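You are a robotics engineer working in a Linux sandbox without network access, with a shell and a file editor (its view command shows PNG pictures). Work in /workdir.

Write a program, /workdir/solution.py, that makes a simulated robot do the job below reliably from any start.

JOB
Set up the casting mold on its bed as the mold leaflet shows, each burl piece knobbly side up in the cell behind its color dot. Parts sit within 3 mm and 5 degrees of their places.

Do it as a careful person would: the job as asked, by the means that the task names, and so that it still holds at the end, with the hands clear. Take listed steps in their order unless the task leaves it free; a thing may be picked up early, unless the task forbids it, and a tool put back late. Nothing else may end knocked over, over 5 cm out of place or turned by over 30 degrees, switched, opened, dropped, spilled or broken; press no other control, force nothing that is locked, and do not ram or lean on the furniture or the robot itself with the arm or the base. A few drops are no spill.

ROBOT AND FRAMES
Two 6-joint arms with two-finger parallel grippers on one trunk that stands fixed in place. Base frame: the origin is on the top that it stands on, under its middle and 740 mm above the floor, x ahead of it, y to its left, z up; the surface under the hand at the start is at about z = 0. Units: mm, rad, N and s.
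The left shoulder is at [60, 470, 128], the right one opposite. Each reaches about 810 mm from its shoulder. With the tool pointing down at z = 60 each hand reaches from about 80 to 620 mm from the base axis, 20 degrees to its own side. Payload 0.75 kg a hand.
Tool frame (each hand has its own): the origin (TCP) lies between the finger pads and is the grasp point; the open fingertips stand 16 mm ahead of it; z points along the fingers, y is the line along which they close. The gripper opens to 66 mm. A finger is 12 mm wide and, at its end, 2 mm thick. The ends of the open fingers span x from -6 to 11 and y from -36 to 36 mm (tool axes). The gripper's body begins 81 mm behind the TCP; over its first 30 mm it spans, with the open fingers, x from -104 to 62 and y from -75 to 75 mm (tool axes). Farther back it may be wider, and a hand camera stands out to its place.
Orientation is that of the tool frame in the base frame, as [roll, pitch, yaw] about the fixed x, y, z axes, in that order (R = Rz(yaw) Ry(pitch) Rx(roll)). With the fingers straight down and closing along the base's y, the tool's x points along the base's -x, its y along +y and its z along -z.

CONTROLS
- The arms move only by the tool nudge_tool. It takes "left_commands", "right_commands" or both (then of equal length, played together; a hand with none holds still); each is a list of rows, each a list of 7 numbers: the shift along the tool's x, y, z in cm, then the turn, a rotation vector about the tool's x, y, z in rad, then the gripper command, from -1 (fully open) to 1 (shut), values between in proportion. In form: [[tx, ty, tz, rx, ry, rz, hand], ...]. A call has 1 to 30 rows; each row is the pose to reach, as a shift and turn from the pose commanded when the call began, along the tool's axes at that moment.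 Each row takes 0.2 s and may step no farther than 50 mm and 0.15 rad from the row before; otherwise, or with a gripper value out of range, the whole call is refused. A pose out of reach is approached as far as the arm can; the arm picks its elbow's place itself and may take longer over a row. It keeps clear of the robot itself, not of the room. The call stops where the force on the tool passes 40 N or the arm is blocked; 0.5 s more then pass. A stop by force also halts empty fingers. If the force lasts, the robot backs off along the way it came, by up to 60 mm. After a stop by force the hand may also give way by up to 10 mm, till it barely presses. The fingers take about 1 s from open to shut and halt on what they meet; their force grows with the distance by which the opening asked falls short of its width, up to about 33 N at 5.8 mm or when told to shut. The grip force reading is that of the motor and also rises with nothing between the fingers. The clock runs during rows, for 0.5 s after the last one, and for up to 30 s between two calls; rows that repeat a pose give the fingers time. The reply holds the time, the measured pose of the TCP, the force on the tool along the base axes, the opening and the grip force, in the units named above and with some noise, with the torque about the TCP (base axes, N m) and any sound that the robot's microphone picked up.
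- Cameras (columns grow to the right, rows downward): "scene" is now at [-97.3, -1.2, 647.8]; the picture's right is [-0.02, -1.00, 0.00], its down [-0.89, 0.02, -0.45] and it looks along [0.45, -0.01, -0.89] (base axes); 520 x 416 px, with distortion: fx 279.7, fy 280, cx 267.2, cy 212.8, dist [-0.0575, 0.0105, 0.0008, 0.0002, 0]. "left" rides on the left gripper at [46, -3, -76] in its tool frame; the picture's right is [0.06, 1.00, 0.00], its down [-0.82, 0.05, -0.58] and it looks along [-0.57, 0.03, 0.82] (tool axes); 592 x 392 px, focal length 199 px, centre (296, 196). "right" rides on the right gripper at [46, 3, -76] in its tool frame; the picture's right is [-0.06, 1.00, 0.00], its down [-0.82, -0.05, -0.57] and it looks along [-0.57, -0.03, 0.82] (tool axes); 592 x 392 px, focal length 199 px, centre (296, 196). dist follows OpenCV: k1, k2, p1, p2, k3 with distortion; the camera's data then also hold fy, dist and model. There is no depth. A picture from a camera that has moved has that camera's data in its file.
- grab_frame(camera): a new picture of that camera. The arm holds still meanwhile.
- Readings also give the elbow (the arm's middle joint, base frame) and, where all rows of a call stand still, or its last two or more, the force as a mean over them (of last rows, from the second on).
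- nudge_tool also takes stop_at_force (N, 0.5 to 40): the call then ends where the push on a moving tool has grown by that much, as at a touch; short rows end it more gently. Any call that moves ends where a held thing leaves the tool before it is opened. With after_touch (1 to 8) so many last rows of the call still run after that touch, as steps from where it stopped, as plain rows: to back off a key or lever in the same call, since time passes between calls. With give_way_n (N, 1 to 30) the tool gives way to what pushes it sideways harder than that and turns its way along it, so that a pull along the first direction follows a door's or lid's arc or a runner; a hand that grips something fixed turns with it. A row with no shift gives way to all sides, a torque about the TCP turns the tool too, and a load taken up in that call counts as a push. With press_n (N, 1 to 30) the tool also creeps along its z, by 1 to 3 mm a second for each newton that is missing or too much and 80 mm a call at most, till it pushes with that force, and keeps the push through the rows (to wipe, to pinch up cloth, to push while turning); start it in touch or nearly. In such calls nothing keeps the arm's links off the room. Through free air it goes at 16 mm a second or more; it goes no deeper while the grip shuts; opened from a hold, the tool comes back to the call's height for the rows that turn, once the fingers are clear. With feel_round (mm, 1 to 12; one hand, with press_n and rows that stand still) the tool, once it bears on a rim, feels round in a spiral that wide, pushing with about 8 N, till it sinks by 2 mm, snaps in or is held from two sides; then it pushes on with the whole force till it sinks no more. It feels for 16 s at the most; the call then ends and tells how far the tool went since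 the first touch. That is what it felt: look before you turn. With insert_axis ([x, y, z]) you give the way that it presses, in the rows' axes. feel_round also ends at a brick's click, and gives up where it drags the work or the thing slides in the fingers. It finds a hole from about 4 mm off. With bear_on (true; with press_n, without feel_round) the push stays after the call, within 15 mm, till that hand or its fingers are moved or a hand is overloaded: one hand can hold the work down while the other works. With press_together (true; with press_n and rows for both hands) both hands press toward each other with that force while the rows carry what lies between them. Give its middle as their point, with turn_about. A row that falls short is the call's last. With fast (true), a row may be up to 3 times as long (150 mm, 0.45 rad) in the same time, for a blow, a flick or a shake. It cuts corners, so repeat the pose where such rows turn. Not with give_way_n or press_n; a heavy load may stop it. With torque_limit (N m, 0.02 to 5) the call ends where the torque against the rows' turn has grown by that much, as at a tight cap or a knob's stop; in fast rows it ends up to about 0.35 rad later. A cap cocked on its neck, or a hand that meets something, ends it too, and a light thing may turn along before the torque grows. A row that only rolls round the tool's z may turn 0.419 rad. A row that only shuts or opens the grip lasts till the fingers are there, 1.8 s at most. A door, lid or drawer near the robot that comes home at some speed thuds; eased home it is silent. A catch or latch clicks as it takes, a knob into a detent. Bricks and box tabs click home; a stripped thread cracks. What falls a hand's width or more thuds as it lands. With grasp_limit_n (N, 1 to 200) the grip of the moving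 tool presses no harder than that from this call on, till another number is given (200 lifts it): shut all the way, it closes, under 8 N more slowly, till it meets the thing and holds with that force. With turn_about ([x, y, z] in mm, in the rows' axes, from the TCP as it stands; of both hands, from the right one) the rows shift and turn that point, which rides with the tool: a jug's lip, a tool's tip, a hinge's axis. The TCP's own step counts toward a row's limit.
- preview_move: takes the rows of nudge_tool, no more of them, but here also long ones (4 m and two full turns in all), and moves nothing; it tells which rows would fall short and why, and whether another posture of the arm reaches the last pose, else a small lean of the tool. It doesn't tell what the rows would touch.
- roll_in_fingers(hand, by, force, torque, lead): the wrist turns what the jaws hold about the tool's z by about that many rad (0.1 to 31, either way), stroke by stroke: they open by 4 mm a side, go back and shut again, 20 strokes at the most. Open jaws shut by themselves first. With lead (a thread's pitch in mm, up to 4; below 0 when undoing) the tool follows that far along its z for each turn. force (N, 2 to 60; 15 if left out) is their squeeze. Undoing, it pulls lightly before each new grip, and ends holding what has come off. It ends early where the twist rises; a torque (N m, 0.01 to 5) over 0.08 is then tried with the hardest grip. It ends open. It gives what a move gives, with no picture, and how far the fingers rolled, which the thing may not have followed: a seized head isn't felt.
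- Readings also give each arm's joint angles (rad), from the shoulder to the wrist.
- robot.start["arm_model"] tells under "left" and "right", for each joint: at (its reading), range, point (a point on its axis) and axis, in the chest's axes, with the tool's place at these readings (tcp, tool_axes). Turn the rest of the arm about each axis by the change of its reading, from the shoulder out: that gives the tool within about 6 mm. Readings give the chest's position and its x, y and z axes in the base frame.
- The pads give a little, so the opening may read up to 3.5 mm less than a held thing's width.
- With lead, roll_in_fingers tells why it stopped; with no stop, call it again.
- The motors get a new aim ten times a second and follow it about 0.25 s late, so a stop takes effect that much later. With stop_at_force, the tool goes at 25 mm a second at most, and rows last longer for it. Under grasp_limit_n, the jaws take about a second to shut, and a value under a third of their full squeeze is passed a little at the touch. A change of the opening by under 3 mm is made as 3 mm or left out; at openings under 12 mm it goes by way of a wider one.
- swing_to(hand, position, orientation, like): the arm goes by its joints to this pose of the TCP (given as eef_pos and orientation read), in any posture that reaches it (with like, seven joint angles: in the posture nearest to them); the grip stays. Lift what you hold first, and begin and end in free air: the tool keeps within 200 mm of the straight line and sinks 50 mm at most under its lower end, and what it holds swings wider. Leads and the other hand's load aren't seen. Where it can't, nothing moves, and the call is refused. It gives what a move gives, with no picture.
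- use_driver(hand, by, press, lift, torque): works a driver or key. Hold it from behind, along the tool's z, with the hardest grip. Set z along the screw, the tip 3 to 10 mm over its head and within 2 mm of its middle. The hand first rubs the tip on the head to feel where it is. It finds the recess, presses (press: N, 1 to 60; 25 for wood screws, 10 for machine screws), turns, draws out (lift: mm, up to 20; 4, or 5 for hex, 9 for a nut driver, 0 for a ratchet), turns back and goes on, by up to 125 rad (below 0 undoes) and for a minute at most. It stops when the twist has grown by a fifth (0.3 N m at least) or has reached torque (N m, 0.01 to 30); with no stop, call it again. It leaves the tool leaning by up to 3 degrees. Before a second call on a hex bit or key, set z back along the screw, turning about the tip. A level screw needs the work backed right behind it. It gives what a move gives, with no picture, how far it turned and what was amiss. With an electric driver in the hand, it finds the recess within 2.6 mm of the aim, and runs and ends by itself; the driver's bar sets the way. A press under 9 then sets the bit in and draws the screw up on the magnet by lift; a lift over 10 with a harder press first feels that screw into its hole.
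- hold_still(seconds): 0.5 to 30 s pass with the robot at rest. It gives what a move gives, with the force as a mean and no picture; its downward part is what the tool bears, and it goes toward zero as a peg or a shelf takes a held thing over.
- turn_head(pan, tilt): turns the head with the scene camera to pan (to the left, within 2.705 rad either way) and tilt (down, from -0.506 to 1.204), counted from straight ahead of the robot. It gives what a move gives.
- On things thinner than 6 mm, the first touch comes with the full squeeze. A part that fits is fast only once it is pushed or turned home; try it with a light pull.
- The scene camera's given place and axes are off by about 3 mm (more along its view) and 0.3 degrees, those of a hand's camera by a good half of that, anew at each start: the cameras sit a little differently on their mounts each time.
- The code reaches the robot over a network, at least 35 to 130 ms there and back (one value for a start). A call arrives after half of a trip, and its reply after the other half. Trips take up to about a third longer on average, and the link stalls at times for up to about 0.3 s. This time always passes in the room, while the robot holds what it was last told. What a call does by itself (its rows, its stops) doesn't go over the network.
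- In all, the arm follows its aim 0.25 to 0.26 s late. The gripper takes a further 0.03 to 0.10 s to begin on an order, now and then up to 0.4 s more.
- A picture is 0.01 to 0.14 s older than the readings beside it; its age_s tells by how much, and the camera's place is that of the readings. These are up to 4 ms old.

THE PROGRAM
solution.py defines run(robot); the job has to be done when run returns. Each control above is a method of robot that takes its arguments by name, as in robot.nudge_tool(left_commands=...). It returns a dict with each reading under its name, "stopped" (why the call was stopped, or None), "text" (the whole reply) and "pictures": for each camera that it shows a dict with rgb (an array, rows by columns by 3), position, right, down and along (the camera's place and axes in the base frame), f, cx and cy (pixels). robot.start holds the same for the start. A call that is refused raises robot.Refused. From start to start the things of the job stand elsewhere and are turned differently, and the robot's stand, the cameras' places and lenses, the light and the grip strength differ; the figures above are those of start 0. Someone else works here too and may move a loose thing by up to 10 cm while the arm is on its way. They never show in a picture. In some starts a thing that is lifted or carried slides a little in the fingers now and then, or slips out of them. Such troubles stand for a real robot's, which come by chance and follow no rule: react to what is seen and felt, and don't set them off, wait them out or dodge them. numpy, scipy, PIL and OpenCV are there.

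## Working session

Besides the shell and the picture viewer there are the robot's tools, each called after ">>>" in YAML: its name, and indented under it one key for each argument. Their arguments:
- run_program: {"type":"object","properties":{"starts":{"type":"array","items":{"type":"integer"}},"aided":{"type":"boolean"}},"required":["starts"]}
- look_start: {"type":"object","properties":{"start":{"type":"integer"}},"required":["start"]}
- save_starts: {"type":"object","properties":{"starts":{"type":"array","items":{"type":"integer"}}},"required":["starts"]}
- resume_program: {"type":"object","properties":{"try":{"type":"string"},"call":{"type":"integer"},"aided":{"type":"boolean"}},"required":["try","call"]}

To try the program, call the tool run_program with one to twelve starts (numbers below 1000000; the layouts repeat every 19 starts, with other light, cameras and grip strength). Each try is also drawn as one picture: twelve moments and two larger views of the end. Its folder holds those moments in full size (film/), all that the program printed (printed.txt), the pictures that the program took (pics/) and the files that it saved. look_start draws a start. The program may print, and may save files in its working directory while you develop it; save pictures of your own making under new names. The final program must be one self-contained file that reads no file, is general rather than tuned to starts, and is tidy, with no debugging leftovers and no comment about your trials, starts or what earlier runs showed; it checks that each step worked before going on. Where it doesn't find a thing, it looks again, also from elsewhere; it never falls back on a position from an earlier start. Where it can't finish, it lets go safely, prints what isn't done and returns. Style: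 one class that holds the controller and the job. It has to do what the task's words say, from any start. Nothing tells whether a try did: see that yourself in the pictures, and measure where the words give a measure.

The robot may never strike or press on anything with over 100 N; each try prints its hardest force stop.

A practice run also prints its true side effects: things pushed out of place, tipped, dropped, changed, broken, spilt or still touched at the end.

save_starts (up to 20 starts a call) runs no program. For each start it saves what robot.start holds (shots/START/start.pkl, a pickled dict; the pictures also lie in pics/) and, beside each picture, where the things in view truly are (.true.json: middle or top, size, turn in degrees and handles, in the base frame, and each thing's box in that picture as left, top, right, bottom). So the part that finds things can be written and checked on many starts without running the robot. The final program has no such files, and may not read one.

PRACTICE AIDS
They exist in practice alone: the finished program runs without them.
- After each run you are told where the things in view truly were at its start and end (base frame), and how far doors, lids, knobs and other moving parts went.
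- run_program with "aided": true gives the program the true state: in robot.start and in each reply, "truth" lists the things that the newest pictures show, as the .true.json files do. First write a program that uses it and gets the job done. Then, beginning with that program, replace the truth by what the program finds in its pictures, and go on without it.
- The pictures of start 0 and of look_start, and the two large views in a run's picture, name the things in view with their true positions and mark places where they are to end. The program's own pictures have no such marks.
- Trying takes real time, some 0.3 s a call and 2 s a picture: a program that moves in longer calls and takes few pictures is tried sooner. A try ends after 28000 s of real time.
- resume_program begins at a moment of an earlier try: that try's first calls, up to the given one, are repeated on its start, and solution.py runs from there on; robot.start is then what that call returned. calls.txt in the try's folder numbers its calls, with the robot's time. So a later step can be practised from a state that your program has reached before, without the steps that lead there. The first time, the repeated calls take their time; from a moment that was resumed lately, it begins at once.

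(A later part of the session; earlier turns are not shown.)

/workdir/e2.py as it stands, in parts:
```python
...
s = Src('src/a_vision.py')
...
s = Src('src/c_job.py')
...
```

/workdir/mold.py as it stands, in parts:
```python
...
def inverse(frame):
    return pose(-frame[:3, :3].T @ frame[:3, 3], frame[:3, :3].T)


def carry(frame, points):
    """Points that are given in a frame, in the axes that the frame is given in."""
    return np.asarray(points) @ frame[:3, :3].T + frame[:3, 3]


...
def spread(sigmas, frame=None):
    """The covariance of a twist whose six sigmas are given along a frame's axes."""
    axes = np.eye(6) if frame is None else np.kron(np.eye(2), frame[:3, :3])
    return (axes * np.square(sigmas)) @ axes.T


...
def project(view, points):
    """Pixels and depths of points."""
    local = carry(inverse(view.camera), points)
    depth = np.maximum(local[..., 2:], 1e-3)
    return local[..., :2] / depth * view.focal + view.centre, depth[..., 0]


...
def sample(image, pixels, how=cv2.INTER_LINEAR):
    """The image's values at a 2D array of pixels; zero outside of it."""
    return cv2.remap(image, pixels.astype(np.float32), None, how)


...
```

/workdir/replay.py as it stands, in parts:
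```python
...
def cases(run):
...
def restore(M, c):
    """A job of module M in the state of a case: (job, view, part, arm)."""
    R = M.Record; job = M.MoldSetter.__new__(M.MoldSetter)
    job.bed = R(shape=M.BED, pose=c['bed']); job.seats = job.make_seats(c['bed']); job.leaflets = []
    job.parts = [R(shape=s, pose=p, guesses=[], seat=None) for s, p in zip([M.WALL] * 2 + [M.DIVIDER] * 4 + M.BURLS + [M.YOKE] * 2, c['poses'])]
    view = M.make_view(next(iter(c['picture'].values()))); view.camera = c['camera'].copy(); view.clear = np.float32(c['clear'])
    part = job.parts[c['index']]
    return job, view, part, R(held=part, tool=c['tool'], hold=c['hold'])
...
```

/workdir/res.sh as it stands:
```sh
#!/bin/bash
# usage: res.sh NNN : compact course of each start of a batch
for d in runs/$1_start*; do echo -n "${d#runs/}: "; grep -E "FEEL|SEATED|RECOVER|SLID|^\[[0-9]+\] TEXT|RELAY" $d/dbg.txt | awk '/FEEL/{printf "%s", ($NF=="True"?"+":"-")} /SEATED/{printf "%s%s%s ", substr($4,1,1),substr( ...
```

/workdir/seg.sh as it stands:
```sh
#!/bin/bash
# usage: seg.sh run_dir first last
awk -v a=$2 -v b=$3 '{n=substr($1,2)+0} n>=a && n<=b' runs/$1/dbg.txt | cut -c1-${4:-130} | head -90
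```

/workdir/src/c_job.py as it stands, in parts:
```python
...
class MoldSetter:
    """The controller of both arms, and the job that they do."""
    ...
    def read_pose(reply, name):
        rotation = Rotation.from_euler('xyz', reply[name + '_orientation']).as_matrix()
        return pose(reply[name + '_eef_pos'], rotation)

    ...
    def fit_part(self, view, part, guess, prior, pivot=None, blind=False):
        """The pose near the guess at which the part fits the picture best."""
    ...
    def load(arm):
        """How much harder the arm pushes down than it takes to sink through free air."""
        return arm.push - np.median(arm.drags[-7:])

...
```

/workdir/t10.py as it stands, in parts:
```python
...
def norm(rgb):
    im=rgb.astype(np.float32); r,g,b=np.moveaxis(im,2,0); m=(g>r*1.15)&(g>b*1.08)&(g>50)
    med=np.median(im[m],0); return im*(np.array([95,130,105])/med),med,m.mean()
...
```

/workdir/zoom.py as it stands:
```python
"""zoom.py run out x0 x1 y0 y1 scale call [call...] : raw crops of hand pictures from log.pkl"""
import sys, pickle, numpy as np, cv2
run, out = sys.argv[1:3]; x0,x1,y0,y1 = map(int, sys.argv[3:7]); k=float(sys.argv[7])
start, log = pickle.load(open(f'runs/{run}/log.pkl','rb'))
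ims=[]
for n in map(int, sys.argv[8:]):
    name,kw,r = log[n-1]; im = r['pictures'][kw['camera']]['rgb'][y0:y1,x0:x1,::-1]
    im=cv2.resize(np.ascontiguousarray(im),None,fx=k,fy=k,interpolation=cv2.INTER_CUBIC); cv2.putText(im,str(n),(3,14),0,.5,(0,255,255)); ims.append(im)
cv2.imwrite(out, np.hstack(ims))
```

>>> run_program:
  starts: [4,1,5,7]
  aided: true

```text
start 4: the program ran to its end; ended at 1225 s after 775 calls; force stops 0; side effects: none; picture: runs/017_start4/film.png
truly, at the start (base frame, mm): slotted side wall middle [258.0, 218.0, 23.0], turned -79.0 degrees; red clamp yoke middle [487.0, 367.0, 20.0], turned -46.0 degrees; slotted side wall middle [139.0, 72.0, 23.0], turned -109.0 degrees; red clamp yoke middle [384.0, 81.0, 20.0], turned 159.0 degrees; white mold divider middle [102.0, -56.0, 25.0], turned -87.0 degrees; white mold divider middle [105.0, -100.0, 25.0], turned -87.0 degrees; white mold divider middle [107.0, -144.0, 25.0], turned -87.0 degrees; white mold divider middle [110.0, -188.0, 25.0], turned -87.0 degrees; blue burl piece middle [402.0, -266.0, 17.0], turned -88.0 degrees; orange burl piece middle [210.0, -369.0, 17.0], turned 146.0 degrees; purple burl piece middle [360.0, -114.0, 17.0], turned 143.0 degrees; mold leaflet middle [523.0, 65.0, 133.0], turned -90.0 degrees; divider holder middle [106.0, -122.0, 8.0], turned -87.0 degrees
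truly, at the end (base frame, mm): slotted side wall middle [219.0, -1.0, 31.0], turned -90.0 degrees; red clamp yoke middle [261.0, 72.0, 47.0], turned 90.0 degrees; slotted side wall middle [301.0, 0.0, 31.0], turned 90.0 degrees; red clamp yoke middle [259.0, -74.0, 47.0], turned 90.0 degrees; white mold divider middle [260.0, 19.0, 34.0], turned 90.0 degrees; white mold divider middle [260.0, 57.0, 34.0], turned 90.0 degrees; white mold divider middle [260.0, -57.0, 34.0], turned -90.0 degrees; white mold divider middle [260.0, -19.0, 34.0], turned 90.0 degrees; blue burl piece middle [261.0, 38.0, 31.0], turned -89.0 degrees; orange burl piece middle [261.0, 0.0, 31.0], turned 90.0 degrees; purple burl piece middle [261.0, -39.0, 31.0], turned -90.0 degrees; white oil strainer middle [253.0, 490.0, 21.0], turned -90.0 degrees; red exhaust valve middle [253.0, 535.0, 17.0], turned -90.0 degrees; small steel washer middle [195.0, 555.0, 21.0], turned -90.0 degrees; short green vane middle [253.0, 580.0, 20.0], turned 0.0 degrees; pump parts board middle [225.0, 595.0, 12.0], turned -90.0 degrees
cpu 27 calls 775

start 1: the program ran to its end; ended at 1427 s after 919 calls; force stops 0; side effects: none; picture: runs/017_start1/film.png
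truly, at the start (base frame, mm): slotted side wall middle [228.0, 264.0, 23.0], turned -44.0 degrees; red clamp yoke middle [539.0, 343.0, 20.0], turned 159.0 degrees; slotted side wall middle [360.0, 315.0, 23.0], turned 93.0 degrees; red clamp yoke middle [384.0, 149.0, 20.0], turned -156.0 degrees; white mold divider middle [117.0, -165.0, 25.0], turned -58.0 degrees; white mold divider middle [140.0, -203.0, 25.0], turned -58.0 degrees; white mold divider middle [164.0, -240.0, 25.0], turned -58.0 degrees; white mold divider middle [187.0, -277.0, 25.0], turned -58.0 degrees; blue burl piece middle [295.0, -294.0, 17.0], turned 34.0 degrees; orange burl piece middle [378.0, -269.0, 17.0], turned 174.0 degrees; purple burl piece middle [344.0, -177.0, 17.0], turned -148.0 degrees; divider holder middle [152.0, -221.0, 8.0], turned -58.0 degrees; mold leaflet middle [583.0, -40.0, 133.0], turned -87.0 degrees; white oil strainer middle [303.0, 490.0, 21.0], turned -90.0 degrees
truly, at the end (base frame, mm): slotted side wall middle [351.0, 1.0, 31.0], turned 90.0 degrees; red clamp yoke middle [311.0, -72.0, 47.0], turned -91.0 degrees; slotted side wall middle [269.0, 1.0, 31.0], turned -90.0 degrees; red clamp yoke middle [311.0, 73.0, 47.0], turned -90.0 degrees; white mold divider middle [310.0, -57.0, 34.0], turned -90.0 degrees; white mold divider middle [310.0, -19.0, 34.0], turned 90.0 degrees; white mold divider middle [310.0, 19.0, 34.0], turned 90.0 degrees; white mold divider middle [311.0, 57.0, 34.0], turned 90.0 degrees; blue burl piece middle [309.0, 36.0, 31.0], turned -90.0 degrees; orange burl piece middle [311.0, -2.0, 31.0], turned -89.0 degrees; purple burl piece middle [309.0, -37.0, 31.0], turned -88.0 degrees; white oil strainer middle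 [303.0, 490.0, 21.0], turned -90.0 degrees; small steel washer middle [245.0, 555.0, 21.0], turned -90.0 degrees; red exhaust valve middle [303.0, 535.0, 17.0], turned -90.0 degrees; short green vane middle [303.0, 580.0, 20.0], turned 0.0 degrees; small steel washer middle [245.0, 615.0, 21.0], turned -90.0 degrees
Trouble: the left yoke is not in its seat
Trouble: the left yoke does not go in
Trouble: no yoke is in sight
Trouble: no yoke is in sight
cpu 34 calls 919

start 5: the program ran to its end; ended at 1263 s after 811 calls; force stops 0; side effects: none; picture: runs/017_start5/film.png
truly, at the start (base frame, mm): slotted side wall middle [221.0, 323.0, 23.0], turned -88.0 degrees; red clamp yoke middle [312.0, 347.0, 20.0], turned 136.0 degrees; slotted side wall middle [157.0, 208.0, 23.0], turned 90.0 degrees; red clamp yoke middle [283.0, 174.0, 20.0], turned 103.0 degrees; white mold divider middle [145.0, -170.0, 25.0], turned -111.0 degrees; white mold divider middle [130.0, -211.0, 25.0], turned -111.0 degrees; white mold divider middle [114.0, -252.0, 25.0], turned -111.0 degrees; white mold divider middle [98.0, -293.0, 25.0], turned -111.0 degrees; blue burl piece middle [300.0, -275.0, 17.0], turned -68.0 degrees; orange burl piece middle [220.0, -328.0, 17.0], turned 159.0 degrees; purple burl piece middle [278.0, -178.0, 17.0], turned -73.0 degrees; mold leaflet middle [532.0, 5.0, 133.0], turned -81.0 degrees; divider holder middle [122.0, -231.0, 8.0], turned -111.0 degrees
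truly, at the end (base frame, mm): slotted side wall middle [301.0, 1.0, 31.0], turned 90.0 degrees; red clamp yoke middle [259.0, 74.0, 47.0], turned -90.0 degrees; slotted side wall middle [219.0, 0.0, 31.0], turned -90.0 degrees; red clamp yoke middle [259.0, -73.0, 47.0], turned 90.0 degrees; white mold divider middle [259.0, -56.0, 34.0], turned -90.0 degrees; white mold divider middle [259.0, -19.0, 34.0], turned -90.0 degrees; white mold divider middle [259.0, 19.0, 34.0], turned -90.0 degrees; white mold divider middle [259.0, 57.0, 34.0], turned -90.0 degrees; blue burl piece middle [261.0, 36.0, 31.0], turned -90.0 degrees; orange burl piece middle [260.0, 0.0, 31.0], turned 86.0 degrees; purple burl piece middle [263.0, -39.0, 31.0], turned -88.0 degrees; white oil strainer middle [253.0, 490.0, 21.0], turned -90.0 degrees; red exhaust valve middle [253.0, 535.0, 17.0], turned -90.0 degrees; small steel washer middle [195.0, 555.0, 21.0], turned -90.0 degrees; short green vane middle [253.0, 580.0, 20.0], turned 0.0 degrees; pump parts board middle [225.0, 595.0, 12.0], turned -90.0 degrees
cpu 27 calls 811

start 7: the program ran to its end; ended at 1316 s after 831 calls; force stops 0; side effects: none; picture: runs/017_start7/film.png
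truly, at the start (base frame, mm): slotted side wall middle [195.0, -41.0, 23.0], turned 81.0 degrees; red clamp yoke middle [447.0, 259.0, 20.0], turned -104.0 degrees; slotted side wall middle [159.0, 201.0, 23.0], turned 126.0 degrees; red clamp yoke middle [426.0, 129.0, 20.0], turned 148.0 degrees; white mold divider middle [280.0, -262.0, 25.0], turned -118.0 degrees; white mold divider middle [259.0, -301.0, 25.0], turned -118.0 degrees; white mold divider middle [239.0, -340.0, 25.0], turned -118.0 degrees; white mold divider middle [218.0, -379.0, 25.0], turned -118.0 degrees; blue burl piece middle [435.0, -265.0, 17.0], turned 99.0 degrees; orange burl piece middle [457.0, -333.0, 17.0], turned 102.0 degrees; purple burl piece middle [428.0, -209.0, 17.0], turned -65.0 degrees; flat middle plate middle [414.0, 475.0, 15.0], turned -90.0 degrees; plate rest middle [410.0, 475.0, 6.0], turned -90.0 degrees; white oil strainer middle [303.0, 440.0, 21.0], turned -90.0 degrees; red exhaust valve middle [303.0, 485.0, 17.0], turned -90.0 degrees; short green vane middle [303.0, 530.0, 20.0], turned 0.0 degrees
truly, at the end (base frame, mm): slotted side wall middle [269.0, -49.0, 31.0], turned -90.0 degrees; red clamp yoke middle [311.0, 23.0, 47.0], turned -90.0 degrees; slotted side wall middle [351.0, -49.0, 31.0], turned 90.0 degrees; red clamp yoke middle [311.0, -122.0, 47.0], turned -90.0 degrees; white mold divider middle [311.0, -69.0, 34.0], turned -90.0 degrees; white mold divider middle [311.0, -106.0, 34.0], turned 90.0 degrees; white mold divider middle [311.0, -31.0, 34.0], turned 90.0 degrees; white mold divider middle [311.0, 7.0, 34.0], turned 90.0 degrees; blue burl piece middle [308.0, -14.0, 31.0], turned 91.0 degrees; orange burl piece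 middle [310.0, -52.0, 31.0], turned 91.0 degrees; purple burl piece middle [307.0, -89.0, 31.0], turned 90.0 degrees; small steel washer middle [245.0, 505.0, 21.0], turned -90.0 degrees; small steel washer middle [245.0, 565.0, 21.0], turned -90.0 degrees; red exhaust valve middle [303.0, 485.0, 17.0], turned -90.0 degrees; short green vane middle [303.0, 530.0, 20.0], turned 0.0 degrees; white oil strainer middle [303.0, 440.0, 21.0], turned -90.0 degrees
cpu 28 calls 831
```

```bash
cd /workdir && mkdir -p keep && cp mold.py keep/mold_017.py
./res.sh 017; grep -E "held burl|SLID burl|plan burl|SEATED.*burl" runs/017_start7/dbg.txt | cut -c1-140; grep -E "yoke" runs/017_start1/dbg.txt | grep -v survey | cut -c1-140 | head -12
```

```text
017_start1: +nw ~+fw +d4 ~+d3 +d2 +d1 bb ~ob pb +ly! R[688] --------R[827] relay +ry R[914] R[917] 
017_start4: +nw +fw +d4 +d3 +d2 +d1 bb ~ob pb +ly +ry 
017_start5: -+nw +fw +d4 +d3 +d2 +d1 bb ~ob pb +ly +ry 
017_start7: +nw +fw +d4 +d3 +d2 +d1 bb ob pb +ly relay +ry 
[489 780s] plan burl [ 439. -264.] right blue burl piece cost 19 lean 10 w 58.0 0.1s
[493 787s] plan burl [ 439. -264.] right blue burl piece cost 19 lean 10 w 58.0 0.0s
[509 810s]   held burl ['38/81', '37/80'] change [ 0.1 -0.   0. ] truth-est [-3.8 -0.7  1.4] tilt 0 (0)
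[515 817s]   held burl ['47/79', '50/77'] change [0.5 0.1 0.2] truth-est [-2.9 -0.4  1.5] tilt 0 (0)
[536 847s] SEATED blue burl piece True 0.88 [0. 0. 0. 0. 0. 0.]
[536 847s] plan burl [ 460. -330.] right orange burl piece cost 19 lean -12 w 58.0 0.1s
[540 857s] plan burl [ 462. -333.] right orange burl piece cost 19 lean -12 w 58.0 0.0s
[558 883s]   held burl ['50/81', '53/80'] change [ 0.2  0.3 -0. ] truth-est [-3.8 -0.9  2.1] tilt 1 (0)
[563 888s]   held burl ['40/71', '41/75'] change [ 0.   0.1 -0. ] truth-est [-3.5 -0.9  2. ] tilt 1 (0)
[584 919s] SEATED orange burl piece True 0.81 [0. 0. 0. 0. 0. 0.]
[584 919s] plan burl [ 432. -209.] right purple burl piece cost 21 lean -12 w 58.0 0.1s
[588 928s] plan burl [ 432. -209.] right purple burl piece cost 21 lean -12 w 58.0 0.1s
[605 955s]   held burl ['55/73', '57/75'] change [ 0.3 -0.1  0.2] truth-est [-3.5 -0.9  0.6] tilt 0 (1)
[609 959s]   held burl ['54/71', '55/71'] change [0.1 0.  0.2] truth-est [-3.3 -0.8  0.9] tilt 1 (0)
[631 991s] SEATED purple burl piece True 0.84 [0. 0. 0. 0. 0. 0.]
[614 975s] plan yoke [388. 153.] left left yoke cost 19 lean 0 w 14.0 0.1s
[618 984s]   ident yoke True ['128/130'] [-1.43 -0.48 -0.01 -0.01 -0.    0.2 ] z -0.0 up [-0.    0.01 57.3 ]
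[618 984s] plan yoke [387. 152.] left left yoke cost 19 lean 0 w 14.0 0.1s
[620 985s]   ident yoke True ['116/118'] [-0.22  0.46 -0.01  0.03  0.02  0.01] z -0.0 up [ 0.01 -0.02 57.3 ]
[635 1008s]   held yoke ['55/98', '56/99'] change [ 0.5  0.1 -0.3] truth-est [-2.1 -3.2  0.7] tilt 10 (10)
[642 1017s]   held yoke ['61/95', '62/96'] change [0.1 0.5 0.1] truth-est [-2.3 -2.8  1.6] tilt 11 (10)
[683 1090s] FEEL left yoke (0, 0) True
[688 1096s] SEATED left yoke False 93/103 [-2.11  0.29 -2.42  0.02  0.52 -0.17]
[688 1096s] RECOVER Trouble('the left yoke is not in its seat')
[691 1101s] plan yoke [543. 347.] left left yoke cost 20 lean 0 w 14.0 0.1s
[694 1106s]   ident yoke True ['115/118'] [-2.53  1.64  0.11 -0.02  0.02  0.22] z 0.1 up [ 0.02  0.02 57.3 ]
[694 1106s] plan yoke [540. 349.] left left yoke cost 20 lean 0 w 14.0 0.1s
```

```bash
cd /workdir && ./seg.sh 017_start7 526 536 | cut -c1-120; ./seg.sh 017_start7 626 631 | cut -c1-120; python - <<'E'
import pickle, numpy as np
for run in ('017_start7','017_start5'):
  start, log = pickle.load(open(f'/workdir/runs/{run}/log.pkl','rb'))
  prev=None
  for i,(n,kw,r) in enumerate(log):
    if n=='nudge_tool':
        g=r['right_finger_gap']
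        if prev and 55<prev<58.5 and g>59: print(run,i+1,prev,g,r['right_eef_pos'],np.array(r['right_eef_pos'])-log[i-1][2]['right_eef_pos'],r['right_wrist_force'],log[i-1][2]['right_wrist_force'])
        prev=g
E
python zoom.py 017_start7 tmp/z1.png 186 406 40 240 1.8 536 584 631
```

```text
[526 835s]     creep 0.0 0.0 -2.0 0.0 0.0 0.0 -> 0.2 0.6 27.4 0.3 0.1 0.1 load 1.0
[527 836s]     creep 0.0 -0.4 -2.0 0.0 0.0 0.0 -> -0.2 -0.7 24.2 0.2 0.2 -0.0 load -0.7
[528 838s]     creep 0.0 0.5 -2.0 0.0 0.0 0.0 -> 0.1 -0.5 23.8 0.2 0.1 -0.0 load 0.1
[529 839s]     creep 0.0 0.4 -2.0 0.0 0.0 0.0 -> 0.1 0.1 21.0 0.2 0.2 -0.1 load 0.5
[530 841s]     creep 0.0 0.0 -2.0 0.0 0.0 0.0 -> 0.5 0.5 19.4 0.2 0.1 -0.1 load 1.4
[531 842s]     creep -0.4 -0.3 -2.0 0.0 0.0 0.0 -> -0.1 -0.3 16.2 0.0 0.2 -0.1 load 0.5
[536 847s]   cal right True 542/614 [-0.16 -0.18 -0.46  0.02  0.01 -0.01]
[536 847s] SEATED blue burl piece True 0.88 [0. 0. 0. 0. 0. 0.]
[536 847s] plan burl [ 460. -330.] right orange burl piece cost 19 lean -12 w 58.0 0.1s
[626 987s]     creep 0.0 0.0 -0.6 0.0 0.0 0.0 -> -0.3 0.1 16.8 -0.1 0.2 0.1 load -0.7
[631 991s]   cal right True 499/598 [-0.13 -0.25  0.26  0.01  0.01 -0.01]
[631 991s] SEATED purple burl piece True 0.84 [0. 0. 0. 0. 0. 0.]
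[631 991s] plan yoke [450. 258.] left left yoke cost 17 lean 10 w 14.0 0.1s
017_start7 532 56.8 61.8 [311.2, -14.8, 57.7] [ 0.3 -0.4 -0.9] [2.2, 2.1, 5.0] [-0.4, 0.5, 3.0]
017_start7 580 56.8 61.8 [309.7, -54.3, 58.5] [-0.4  0.2  0.1] [0.0, -0.1, 2.3] [1.4, 2.8, 2.3]
017_start7 627 56.8 61.8 [309.6, -91.3, 57.8] [-0.9  0.5 -0.7] [-2.2, -2.5, 4.8] [0.9, 0.6, 2.1]
017_start5 568 57.2 62.1 [257.3, 37.9, 66.0] [-0.8  0.3  0.4] [-1.4, -3.3, -0.4] [-4.0, -12.0, -0.8]
017_start5 611 56.9 61.9 [259.1, 2.0, 65.2] [1.1 1.6 0.9] [-1.6, -3.8, 1.2] [-2.3, -5.6, 1.2]
017_start5 660 57.2 61.9 [259.6, -32.6, 63.3] [ 0.6 -0.3  0.1] [-1.9, -2.4, 0.8] [1.1, 1.4, 2.7]
```

View /workdir/tmp/z1.png

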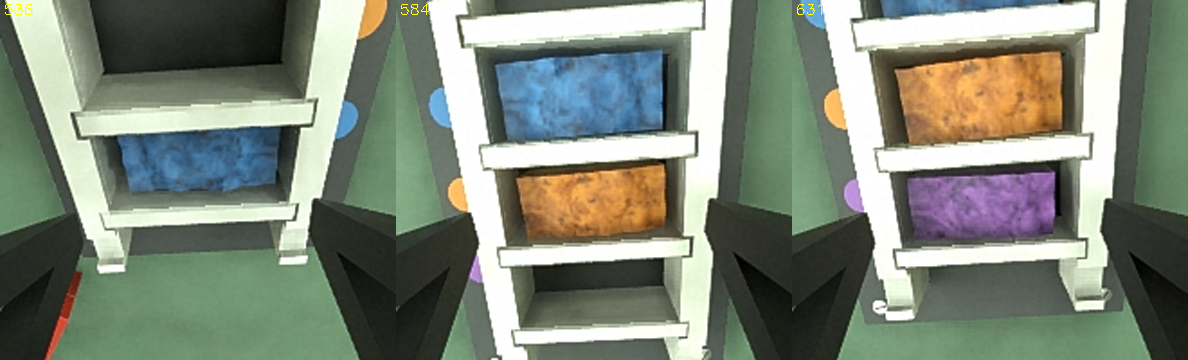

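```bash
cd /workdir && grep -B1 -A0 -E "SLID" runs/017_start*/dbg.txt | grep -E "SLID|held" | sed 's/runs\/017_//; s/\/dbg.txt//' | cut -c1-150; cat > slides.py <<'E'
"""true in-hand motion from aided logs: truth centre in the read tool frame per held picture"""
import sys, pickle, numpy as np, glob, mold as M
np.set_printoptions(precision=1, suppress=True)
for d in sorted(glob.glob(f'/workdir/runs/{sys.argv[1]}_start*')):
    start, log = pickle.load(open(d + '/log.pkl', 'rb')); last = None; out = []; cur = {}
    for i, (n, kw, r) in enumerate(log):
        if 'left_eef_pos' in r: last = r
        for h in M.HANDS:
            if not last or not r.get('truth'): continue
            T = M.MoldSetter.read_pose(last, h)
            if last[h + '_gripper_force'] < 8: cur.pop(h, None); continue
            if n != 'grab_frame' or kw['camera'] != h: continue
            t = min(r['truth'], key=lambda t: np.linalg.norm(t['centre'] - T[:3, 3]))
            loc = M.carry(M.inverse(T), np.array(t['centre'], float))
            if h not in cur: cur[h] = []; out.append((t['name'].split()[-1 if 'burl' not in t['name'] else 0], i + 1, cur[h]))
            cur[h].append(loc[2])
    print(d[-10:], '; '.join('%s@%d %s' % (a, b, ','.join('%.0f' % z for z in c[:4])) for a, b, c in out))
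E
python slides.py 017; python slides.py 016 | cut -c1-330
```

```text
start1:[132 212s]   SLID wall ['77/118', '96/113'] change [0.3 2.9 0.8] truth-est [-3.2 -2.8 -1.4] tilt 10 (9)
start1:[288 468s]   SLID divider ['188/250', '226/250'] change [0.4 1.7 2.5] truth-est [-5.3 -2.1  0.3] tilt 10 (10)
start1:[552 889s]   SLID burl ['34/60', '40/60'] change [ 0.4  2.2 -0.4] truth-est [-4.2 -3.4  3.2] tilt 0 (0)
start4:[555 872s]   SLID burl ['22/75', '27/84'] change [-0.  -2.2  1.7] truth-est [ 6.8  6.2 -1.1] tilt 0 (1)
start5:[596 936s]   SLID burl ['40/79', '46/79'] change [ 1.9 -0.8  5. ] truth-est [ 0.7 -3.8  0.4] tilt 0 (5)
017_start1 wall@58 11,11; wall@132 9,10; divider@199 12,12; divider@282 16,15; divider@355 10,11; divider@429 10,10; blue@505 11,11; orange@548 12,12; purple@589 12,13; yoke@635 23,23; yoke@713 21,20,20,21; yoke@867 19,19
017_start4 wall@61 13,13; wall@127 3,2; divider@186 11,11; divider@264 12,12; divider@346 10,11; divider@420 11,11; blue@496 13,14; orange@548 14,15; purple@596 15,15; yoke@646 19,19; yoke@721 26,25
017_start5 wall@58 8,7,7,8; wall@171 3,3; divider@234 13,13; divider@307 12,12; divider@387 15,15,15; divider@466 13,12; blue@537 17,17; orange@591 17,16; purple@634 16,16; yoke@685 17,16; yoke@751 24,23
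017_start7 wall@61 8,8; wall@126 20,20; divider@202 11,10; divider@279 11,12; divider@351 11,11; divider@429 12,13; blue@509 12,11; orange@558 11,11; purple@605 12,11; yoke@653 24,24; yoke@738 21; yoke@777 19,19
016_start1 wall@61 16,16,16,15; wall@369 5,5,4,4; wall@498 6,6,6,7; wall@633 17,17,16,16
016_start2 wall@58 7,8; wall@123 5,5; divider@184 14,15; divider@265 13,13; divider@352 12,12,12,13; divider@761 7,7; divider@842 13,13,13,12; divider@1242 9,8
016_start3 wall@60 12,13; wall@124 8,8; divider@188 17,17; divider@274 17,17,17,17; divider@652 12,11; divider@730 17,17,16,16
016_start4 wall@61 13,12; wall@130 4,4; divider@194 12,12; divider@277 11,12; divider@363 11,10; divider@444 10,10; divider@525 12,12; divider@608 12,11
016_start5 wall@58 7,7,8,7; wall@220 2,3; divider@281 11,12; divider@359 14,13; divider@436 14,14,14,14; divider@551 13,12; divider@636 8,7; divider@721 6,6
016_start6 wall@60 14,13; wall@130 2,2; divider@182 14,15; divider@256 14,14; divider@340 16,15,15,15; divider@688 16,16,16,16; divider@1045 13,12; divider@1120 14,14
```

```bash
cd /workdir && python - <<'E'
import cv2,numpy as np
r='/workdir/runs/017_start1/dbg/'
ims=[cv2.imread(r+n+'.jpg')[0:784,420:760] for n in ('0620_id','0642_left','0688_seat')]
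cv2.imwrite('/workdir/tmp/z2.png',np.hstack(ims))
E
./seg.sh 017_start1 642 688 | cut -c1-110 | awk 'NR%2==0' | tail -22; grep -h "SEATED.*yoke" runs/017*/dbg.txt
```

```text
[647 1026s]     creep 0.0 0.8 -1.5 0.0 0.0 0.0 -> 0.2 -4.6 31.5 -9.7 0.0 0.0 load -0.2
[649 1029s]     creep 0.4 0.0 -1.5 0.0 0.0 0.0 -> 0.5 -5.9 27.4 -9.9 -0.1 -0.0 load -1.7
[651 1032s]     creep 0.0 0.0 -1.5 0.0 0.0 0.0 -> -0.6 -6.6 24.9 -9.8 0.1 -0.2 load 0.8
[653 1035s]     creep -0.4 -0.5 -1.5 0.0 0.0 0.1 -> -0.9 -5.8 22.1 -9.6 0.3 0.2 load 0.0
[655 1038s]     creep 0.0 -0.5 -1.5 0.0 0.0 -0.2 -> 0.4 -5.8 20.2 -9.7 0.2 0.2 load -0.4
[657 1042s]     creep 0.6 -0.4 -1.5 0.0 0.0 0.0 -> 0.6 -6.1 15.6 -10.0 0.1 0.0 load -1.3
[659 1045s]     creep 0.6 -0.3 -1.5 -0.4 0.0 0.0 -> -0.5 -5.0 12.1 -9.8 0.0 -0.1 load -2.0
[661 1048s]     creep -0.3 0.6 -1.5 0.0 0.0 0.0 -> -0.3 -4.6 8.6 -9.6 -0.0 -0.0 load -0.1
[663 1051s]     creep 0.0 0.0 -1.0 0.0 0.0 0.0 -> -0.3 -5.4 6.0 -9.5 0.0 -0.1 load 0.7
[665 1054s]     creep 0.0 0.0 -1.0 0.0 0.0 0.0 -> 0.0 -6.1 4.1 -9.6 0.0 -0.1 load 0.6
[667 1059s]     creep -0.1 -1.0 1.1 0.0 0.0 -0.0 -> 0.1 -5.9 3.6 -9.5 0.1 0.1 load 1.9
[669 1064s]     creep 0.0 -1.0 1.0 0.0 0.0 -0.1 -> 0.3 -6.4 4.1 -9.6 0.0 0.0 load 0.3
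[671 1068s]     creep 0.0 0.0 -1.0 0.0 0.0 0.0 -> 0.1 -6.0 4.0 -9.6 -0.0 0.1 load 0.9
[673 1072s]     creep -0.0 -1.0 1.4 -0.0 -0.0 0.2 -> -0.2 -3.9 4.1 -9.3 0.1 0.1 load 0.7
[675 1076s]     creep 0.0 0.0 -1.0 0.0 0.0 0.0 -> 0.1 -4.0 2.6 -9.3 0.1 0.1 load 0.6
[677 1079s]     creep 0.0 0.0 -1.0 0.0 0.0 0.0 -> -0.3 -4.0 0.9 -9.3 0.1 0.1 load 2.4
[679 1082s]     creep -0.0 0.2 0.0 0.0 0.0 0.0 -> -0.3 -4.0 0.9 -9.3 0.2 0.0 load 4.8
[680 1084s]     creep 0.0 -0.4 -0.7 -2.4 0.0 0.0 -> -0.2 -2.7 0.5 -7.2 0.3 -0.3 load 11.0
[682 1088s]     creep 0.0 0.3 0.0 -3.1 0.0 0.0 -> -0.0 0.4 -0.4 -1.3 0.2 -0.0 load 9.7
[683 1090s] FEEL left yoke (0, 0) True
[688 1096s]   cal left True 538/756 [ 0.04 -0.35  0.43  0.07  0.02  0.  ]
[688 1096s] RECOVER Trouble('the left yoke is not in its seat')
[688 1096s] SEATED left yoke False 93/103 [-2.11  0.29 -2.42  0.02  0.52 -0.17]
[914 1421s] SEATED right yoke True 98/106 [ 0.92  0.69  0.62 -0.13 -0.29 -0.38]
[698 1096s] SEATED left yoke True 74/114 [-0.75  0.93  0.08 -0.85 -0.12  0.01]
[774 1221s] SEATED right yoke True 107/125 [ 0.82 -1.21 -1.78  0.33 -0.31  0.09]
[730 1133s] SEATED left yoke True 104/115 [ 0.34  0.1   0.04 -0.03 -0.1  -0.17]
[810 1258s] SEATED right yoke True 135/159 [ 1.29 -0.88 -1.71  0.28 -0.68 -0.08]
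[718 1132s] SEATED left yoke True 101/120 [-0.38  0.67 -0.64 -0.23  0.17 -0.04]
[829 1307s] SEATED right yoke True 152/194 [-1.    0.9   1.2   1.56  1.31 -0.34]
```

View /workdir/tmp/z2.png

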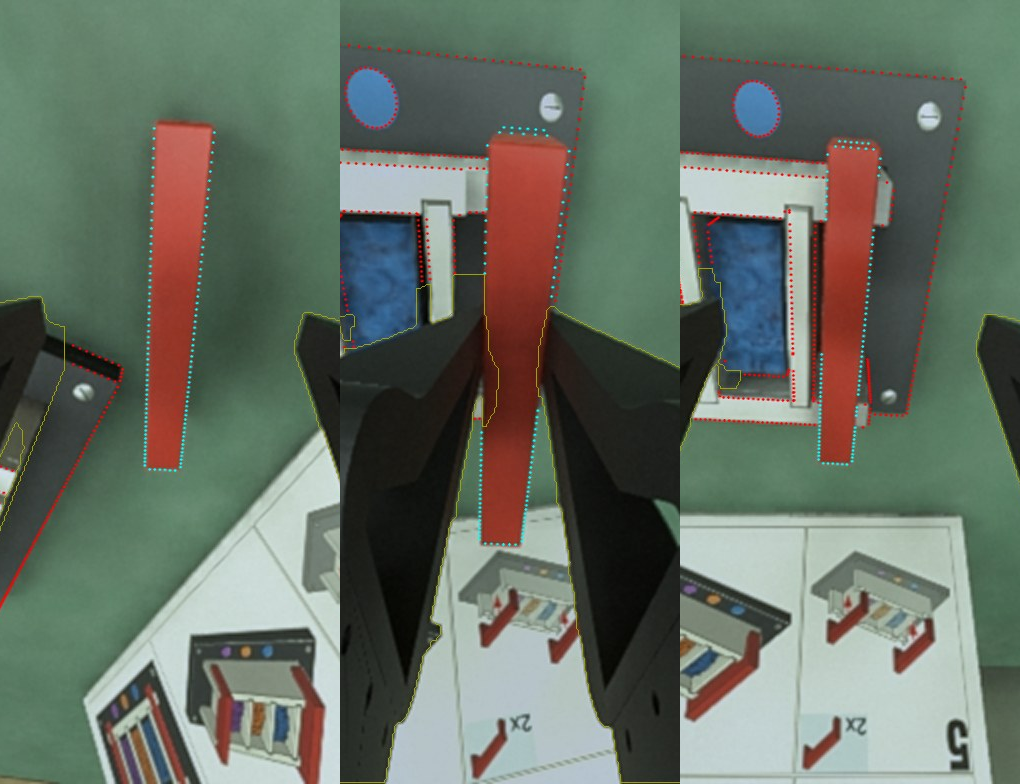

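```bash
cd /workdir && cat > t25.py <<'E'
import pickle, numpy as np, cv2, glob, mold as M, replay
best=[]
for run in ('017_start1','017_start7','017_start5','017_start4'):
    for c in replay.cases(run):
        job, view, part, arm = replay.restore(M, c)
        for y in job.parts[9:]:
            if y.pose is None or y is part and c['what']=='held': continue
            u,d = M.project(view, M.carry(y.pose, [(-57,0,0),(57,0,0),(57,0,40),(-57,0,40)]))
            if d.min()>20 and (u>5).all() and (u<(587,385)).all() and M.sample(view.clear,u[None]).all():
                best.append((cv2.contourArea(np.float32(u)), run, c['n'], c, job.parts.index(y) if 0 else (9 if y is job.parts[9] else 10)))
best.sort(key=lambda b:-b[0]); ims=[]
for a,run,n,c,k in best[:4]:
    job, view, part, arm = replay.restore(M, c); y=job.parts[k]
    f=job.fit_part(view,y,y.pose,M.spread((3,3,.5,.005,.005,.03))); print(a,run,n,f.share)
    side=np.sign(M.carry(M.inverse(f.pose),view.camera[:3,3])[1])
    X,Z=np.meshgrid(np.arange(-64,64,.2),np.arange(46,-6,-.2))
    im=M.sample(view.image,M.project(view,M.carry(f.pose,np.stack([X,0*X+7*side,Z],-1)))[0],cv2.INTER_CUBIC)[...,::-1].clip(0,255).astype(np.uint8).copy()
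    P=np.array([(-57,0),(-57,40),(57,40),(57,0),(48,0),(48,23),(-48,23),(-48,0)])
    for p in P: cv2.circle(im,(int((p[0]+64)*5),int((46-p[1])*5)),2,(255,255,0),-1)
    ims.append(im)
cv2.imwrite('tmp/z1.png',np.vstack([np.hstack(ims[:2]),np.hstack(ims[2:4])]))
E
python t25.py 2>&1 | tail -4
```

```text
4814.315250648651 017_start5 395 0.9671617266299832
4241.160259300159 017_start1 434 0.9431757127420262
4047.572112365393 017_start5 387 0.9669447820083121
3196.7746547490824 017_start7 721 0.7748098985012116
```

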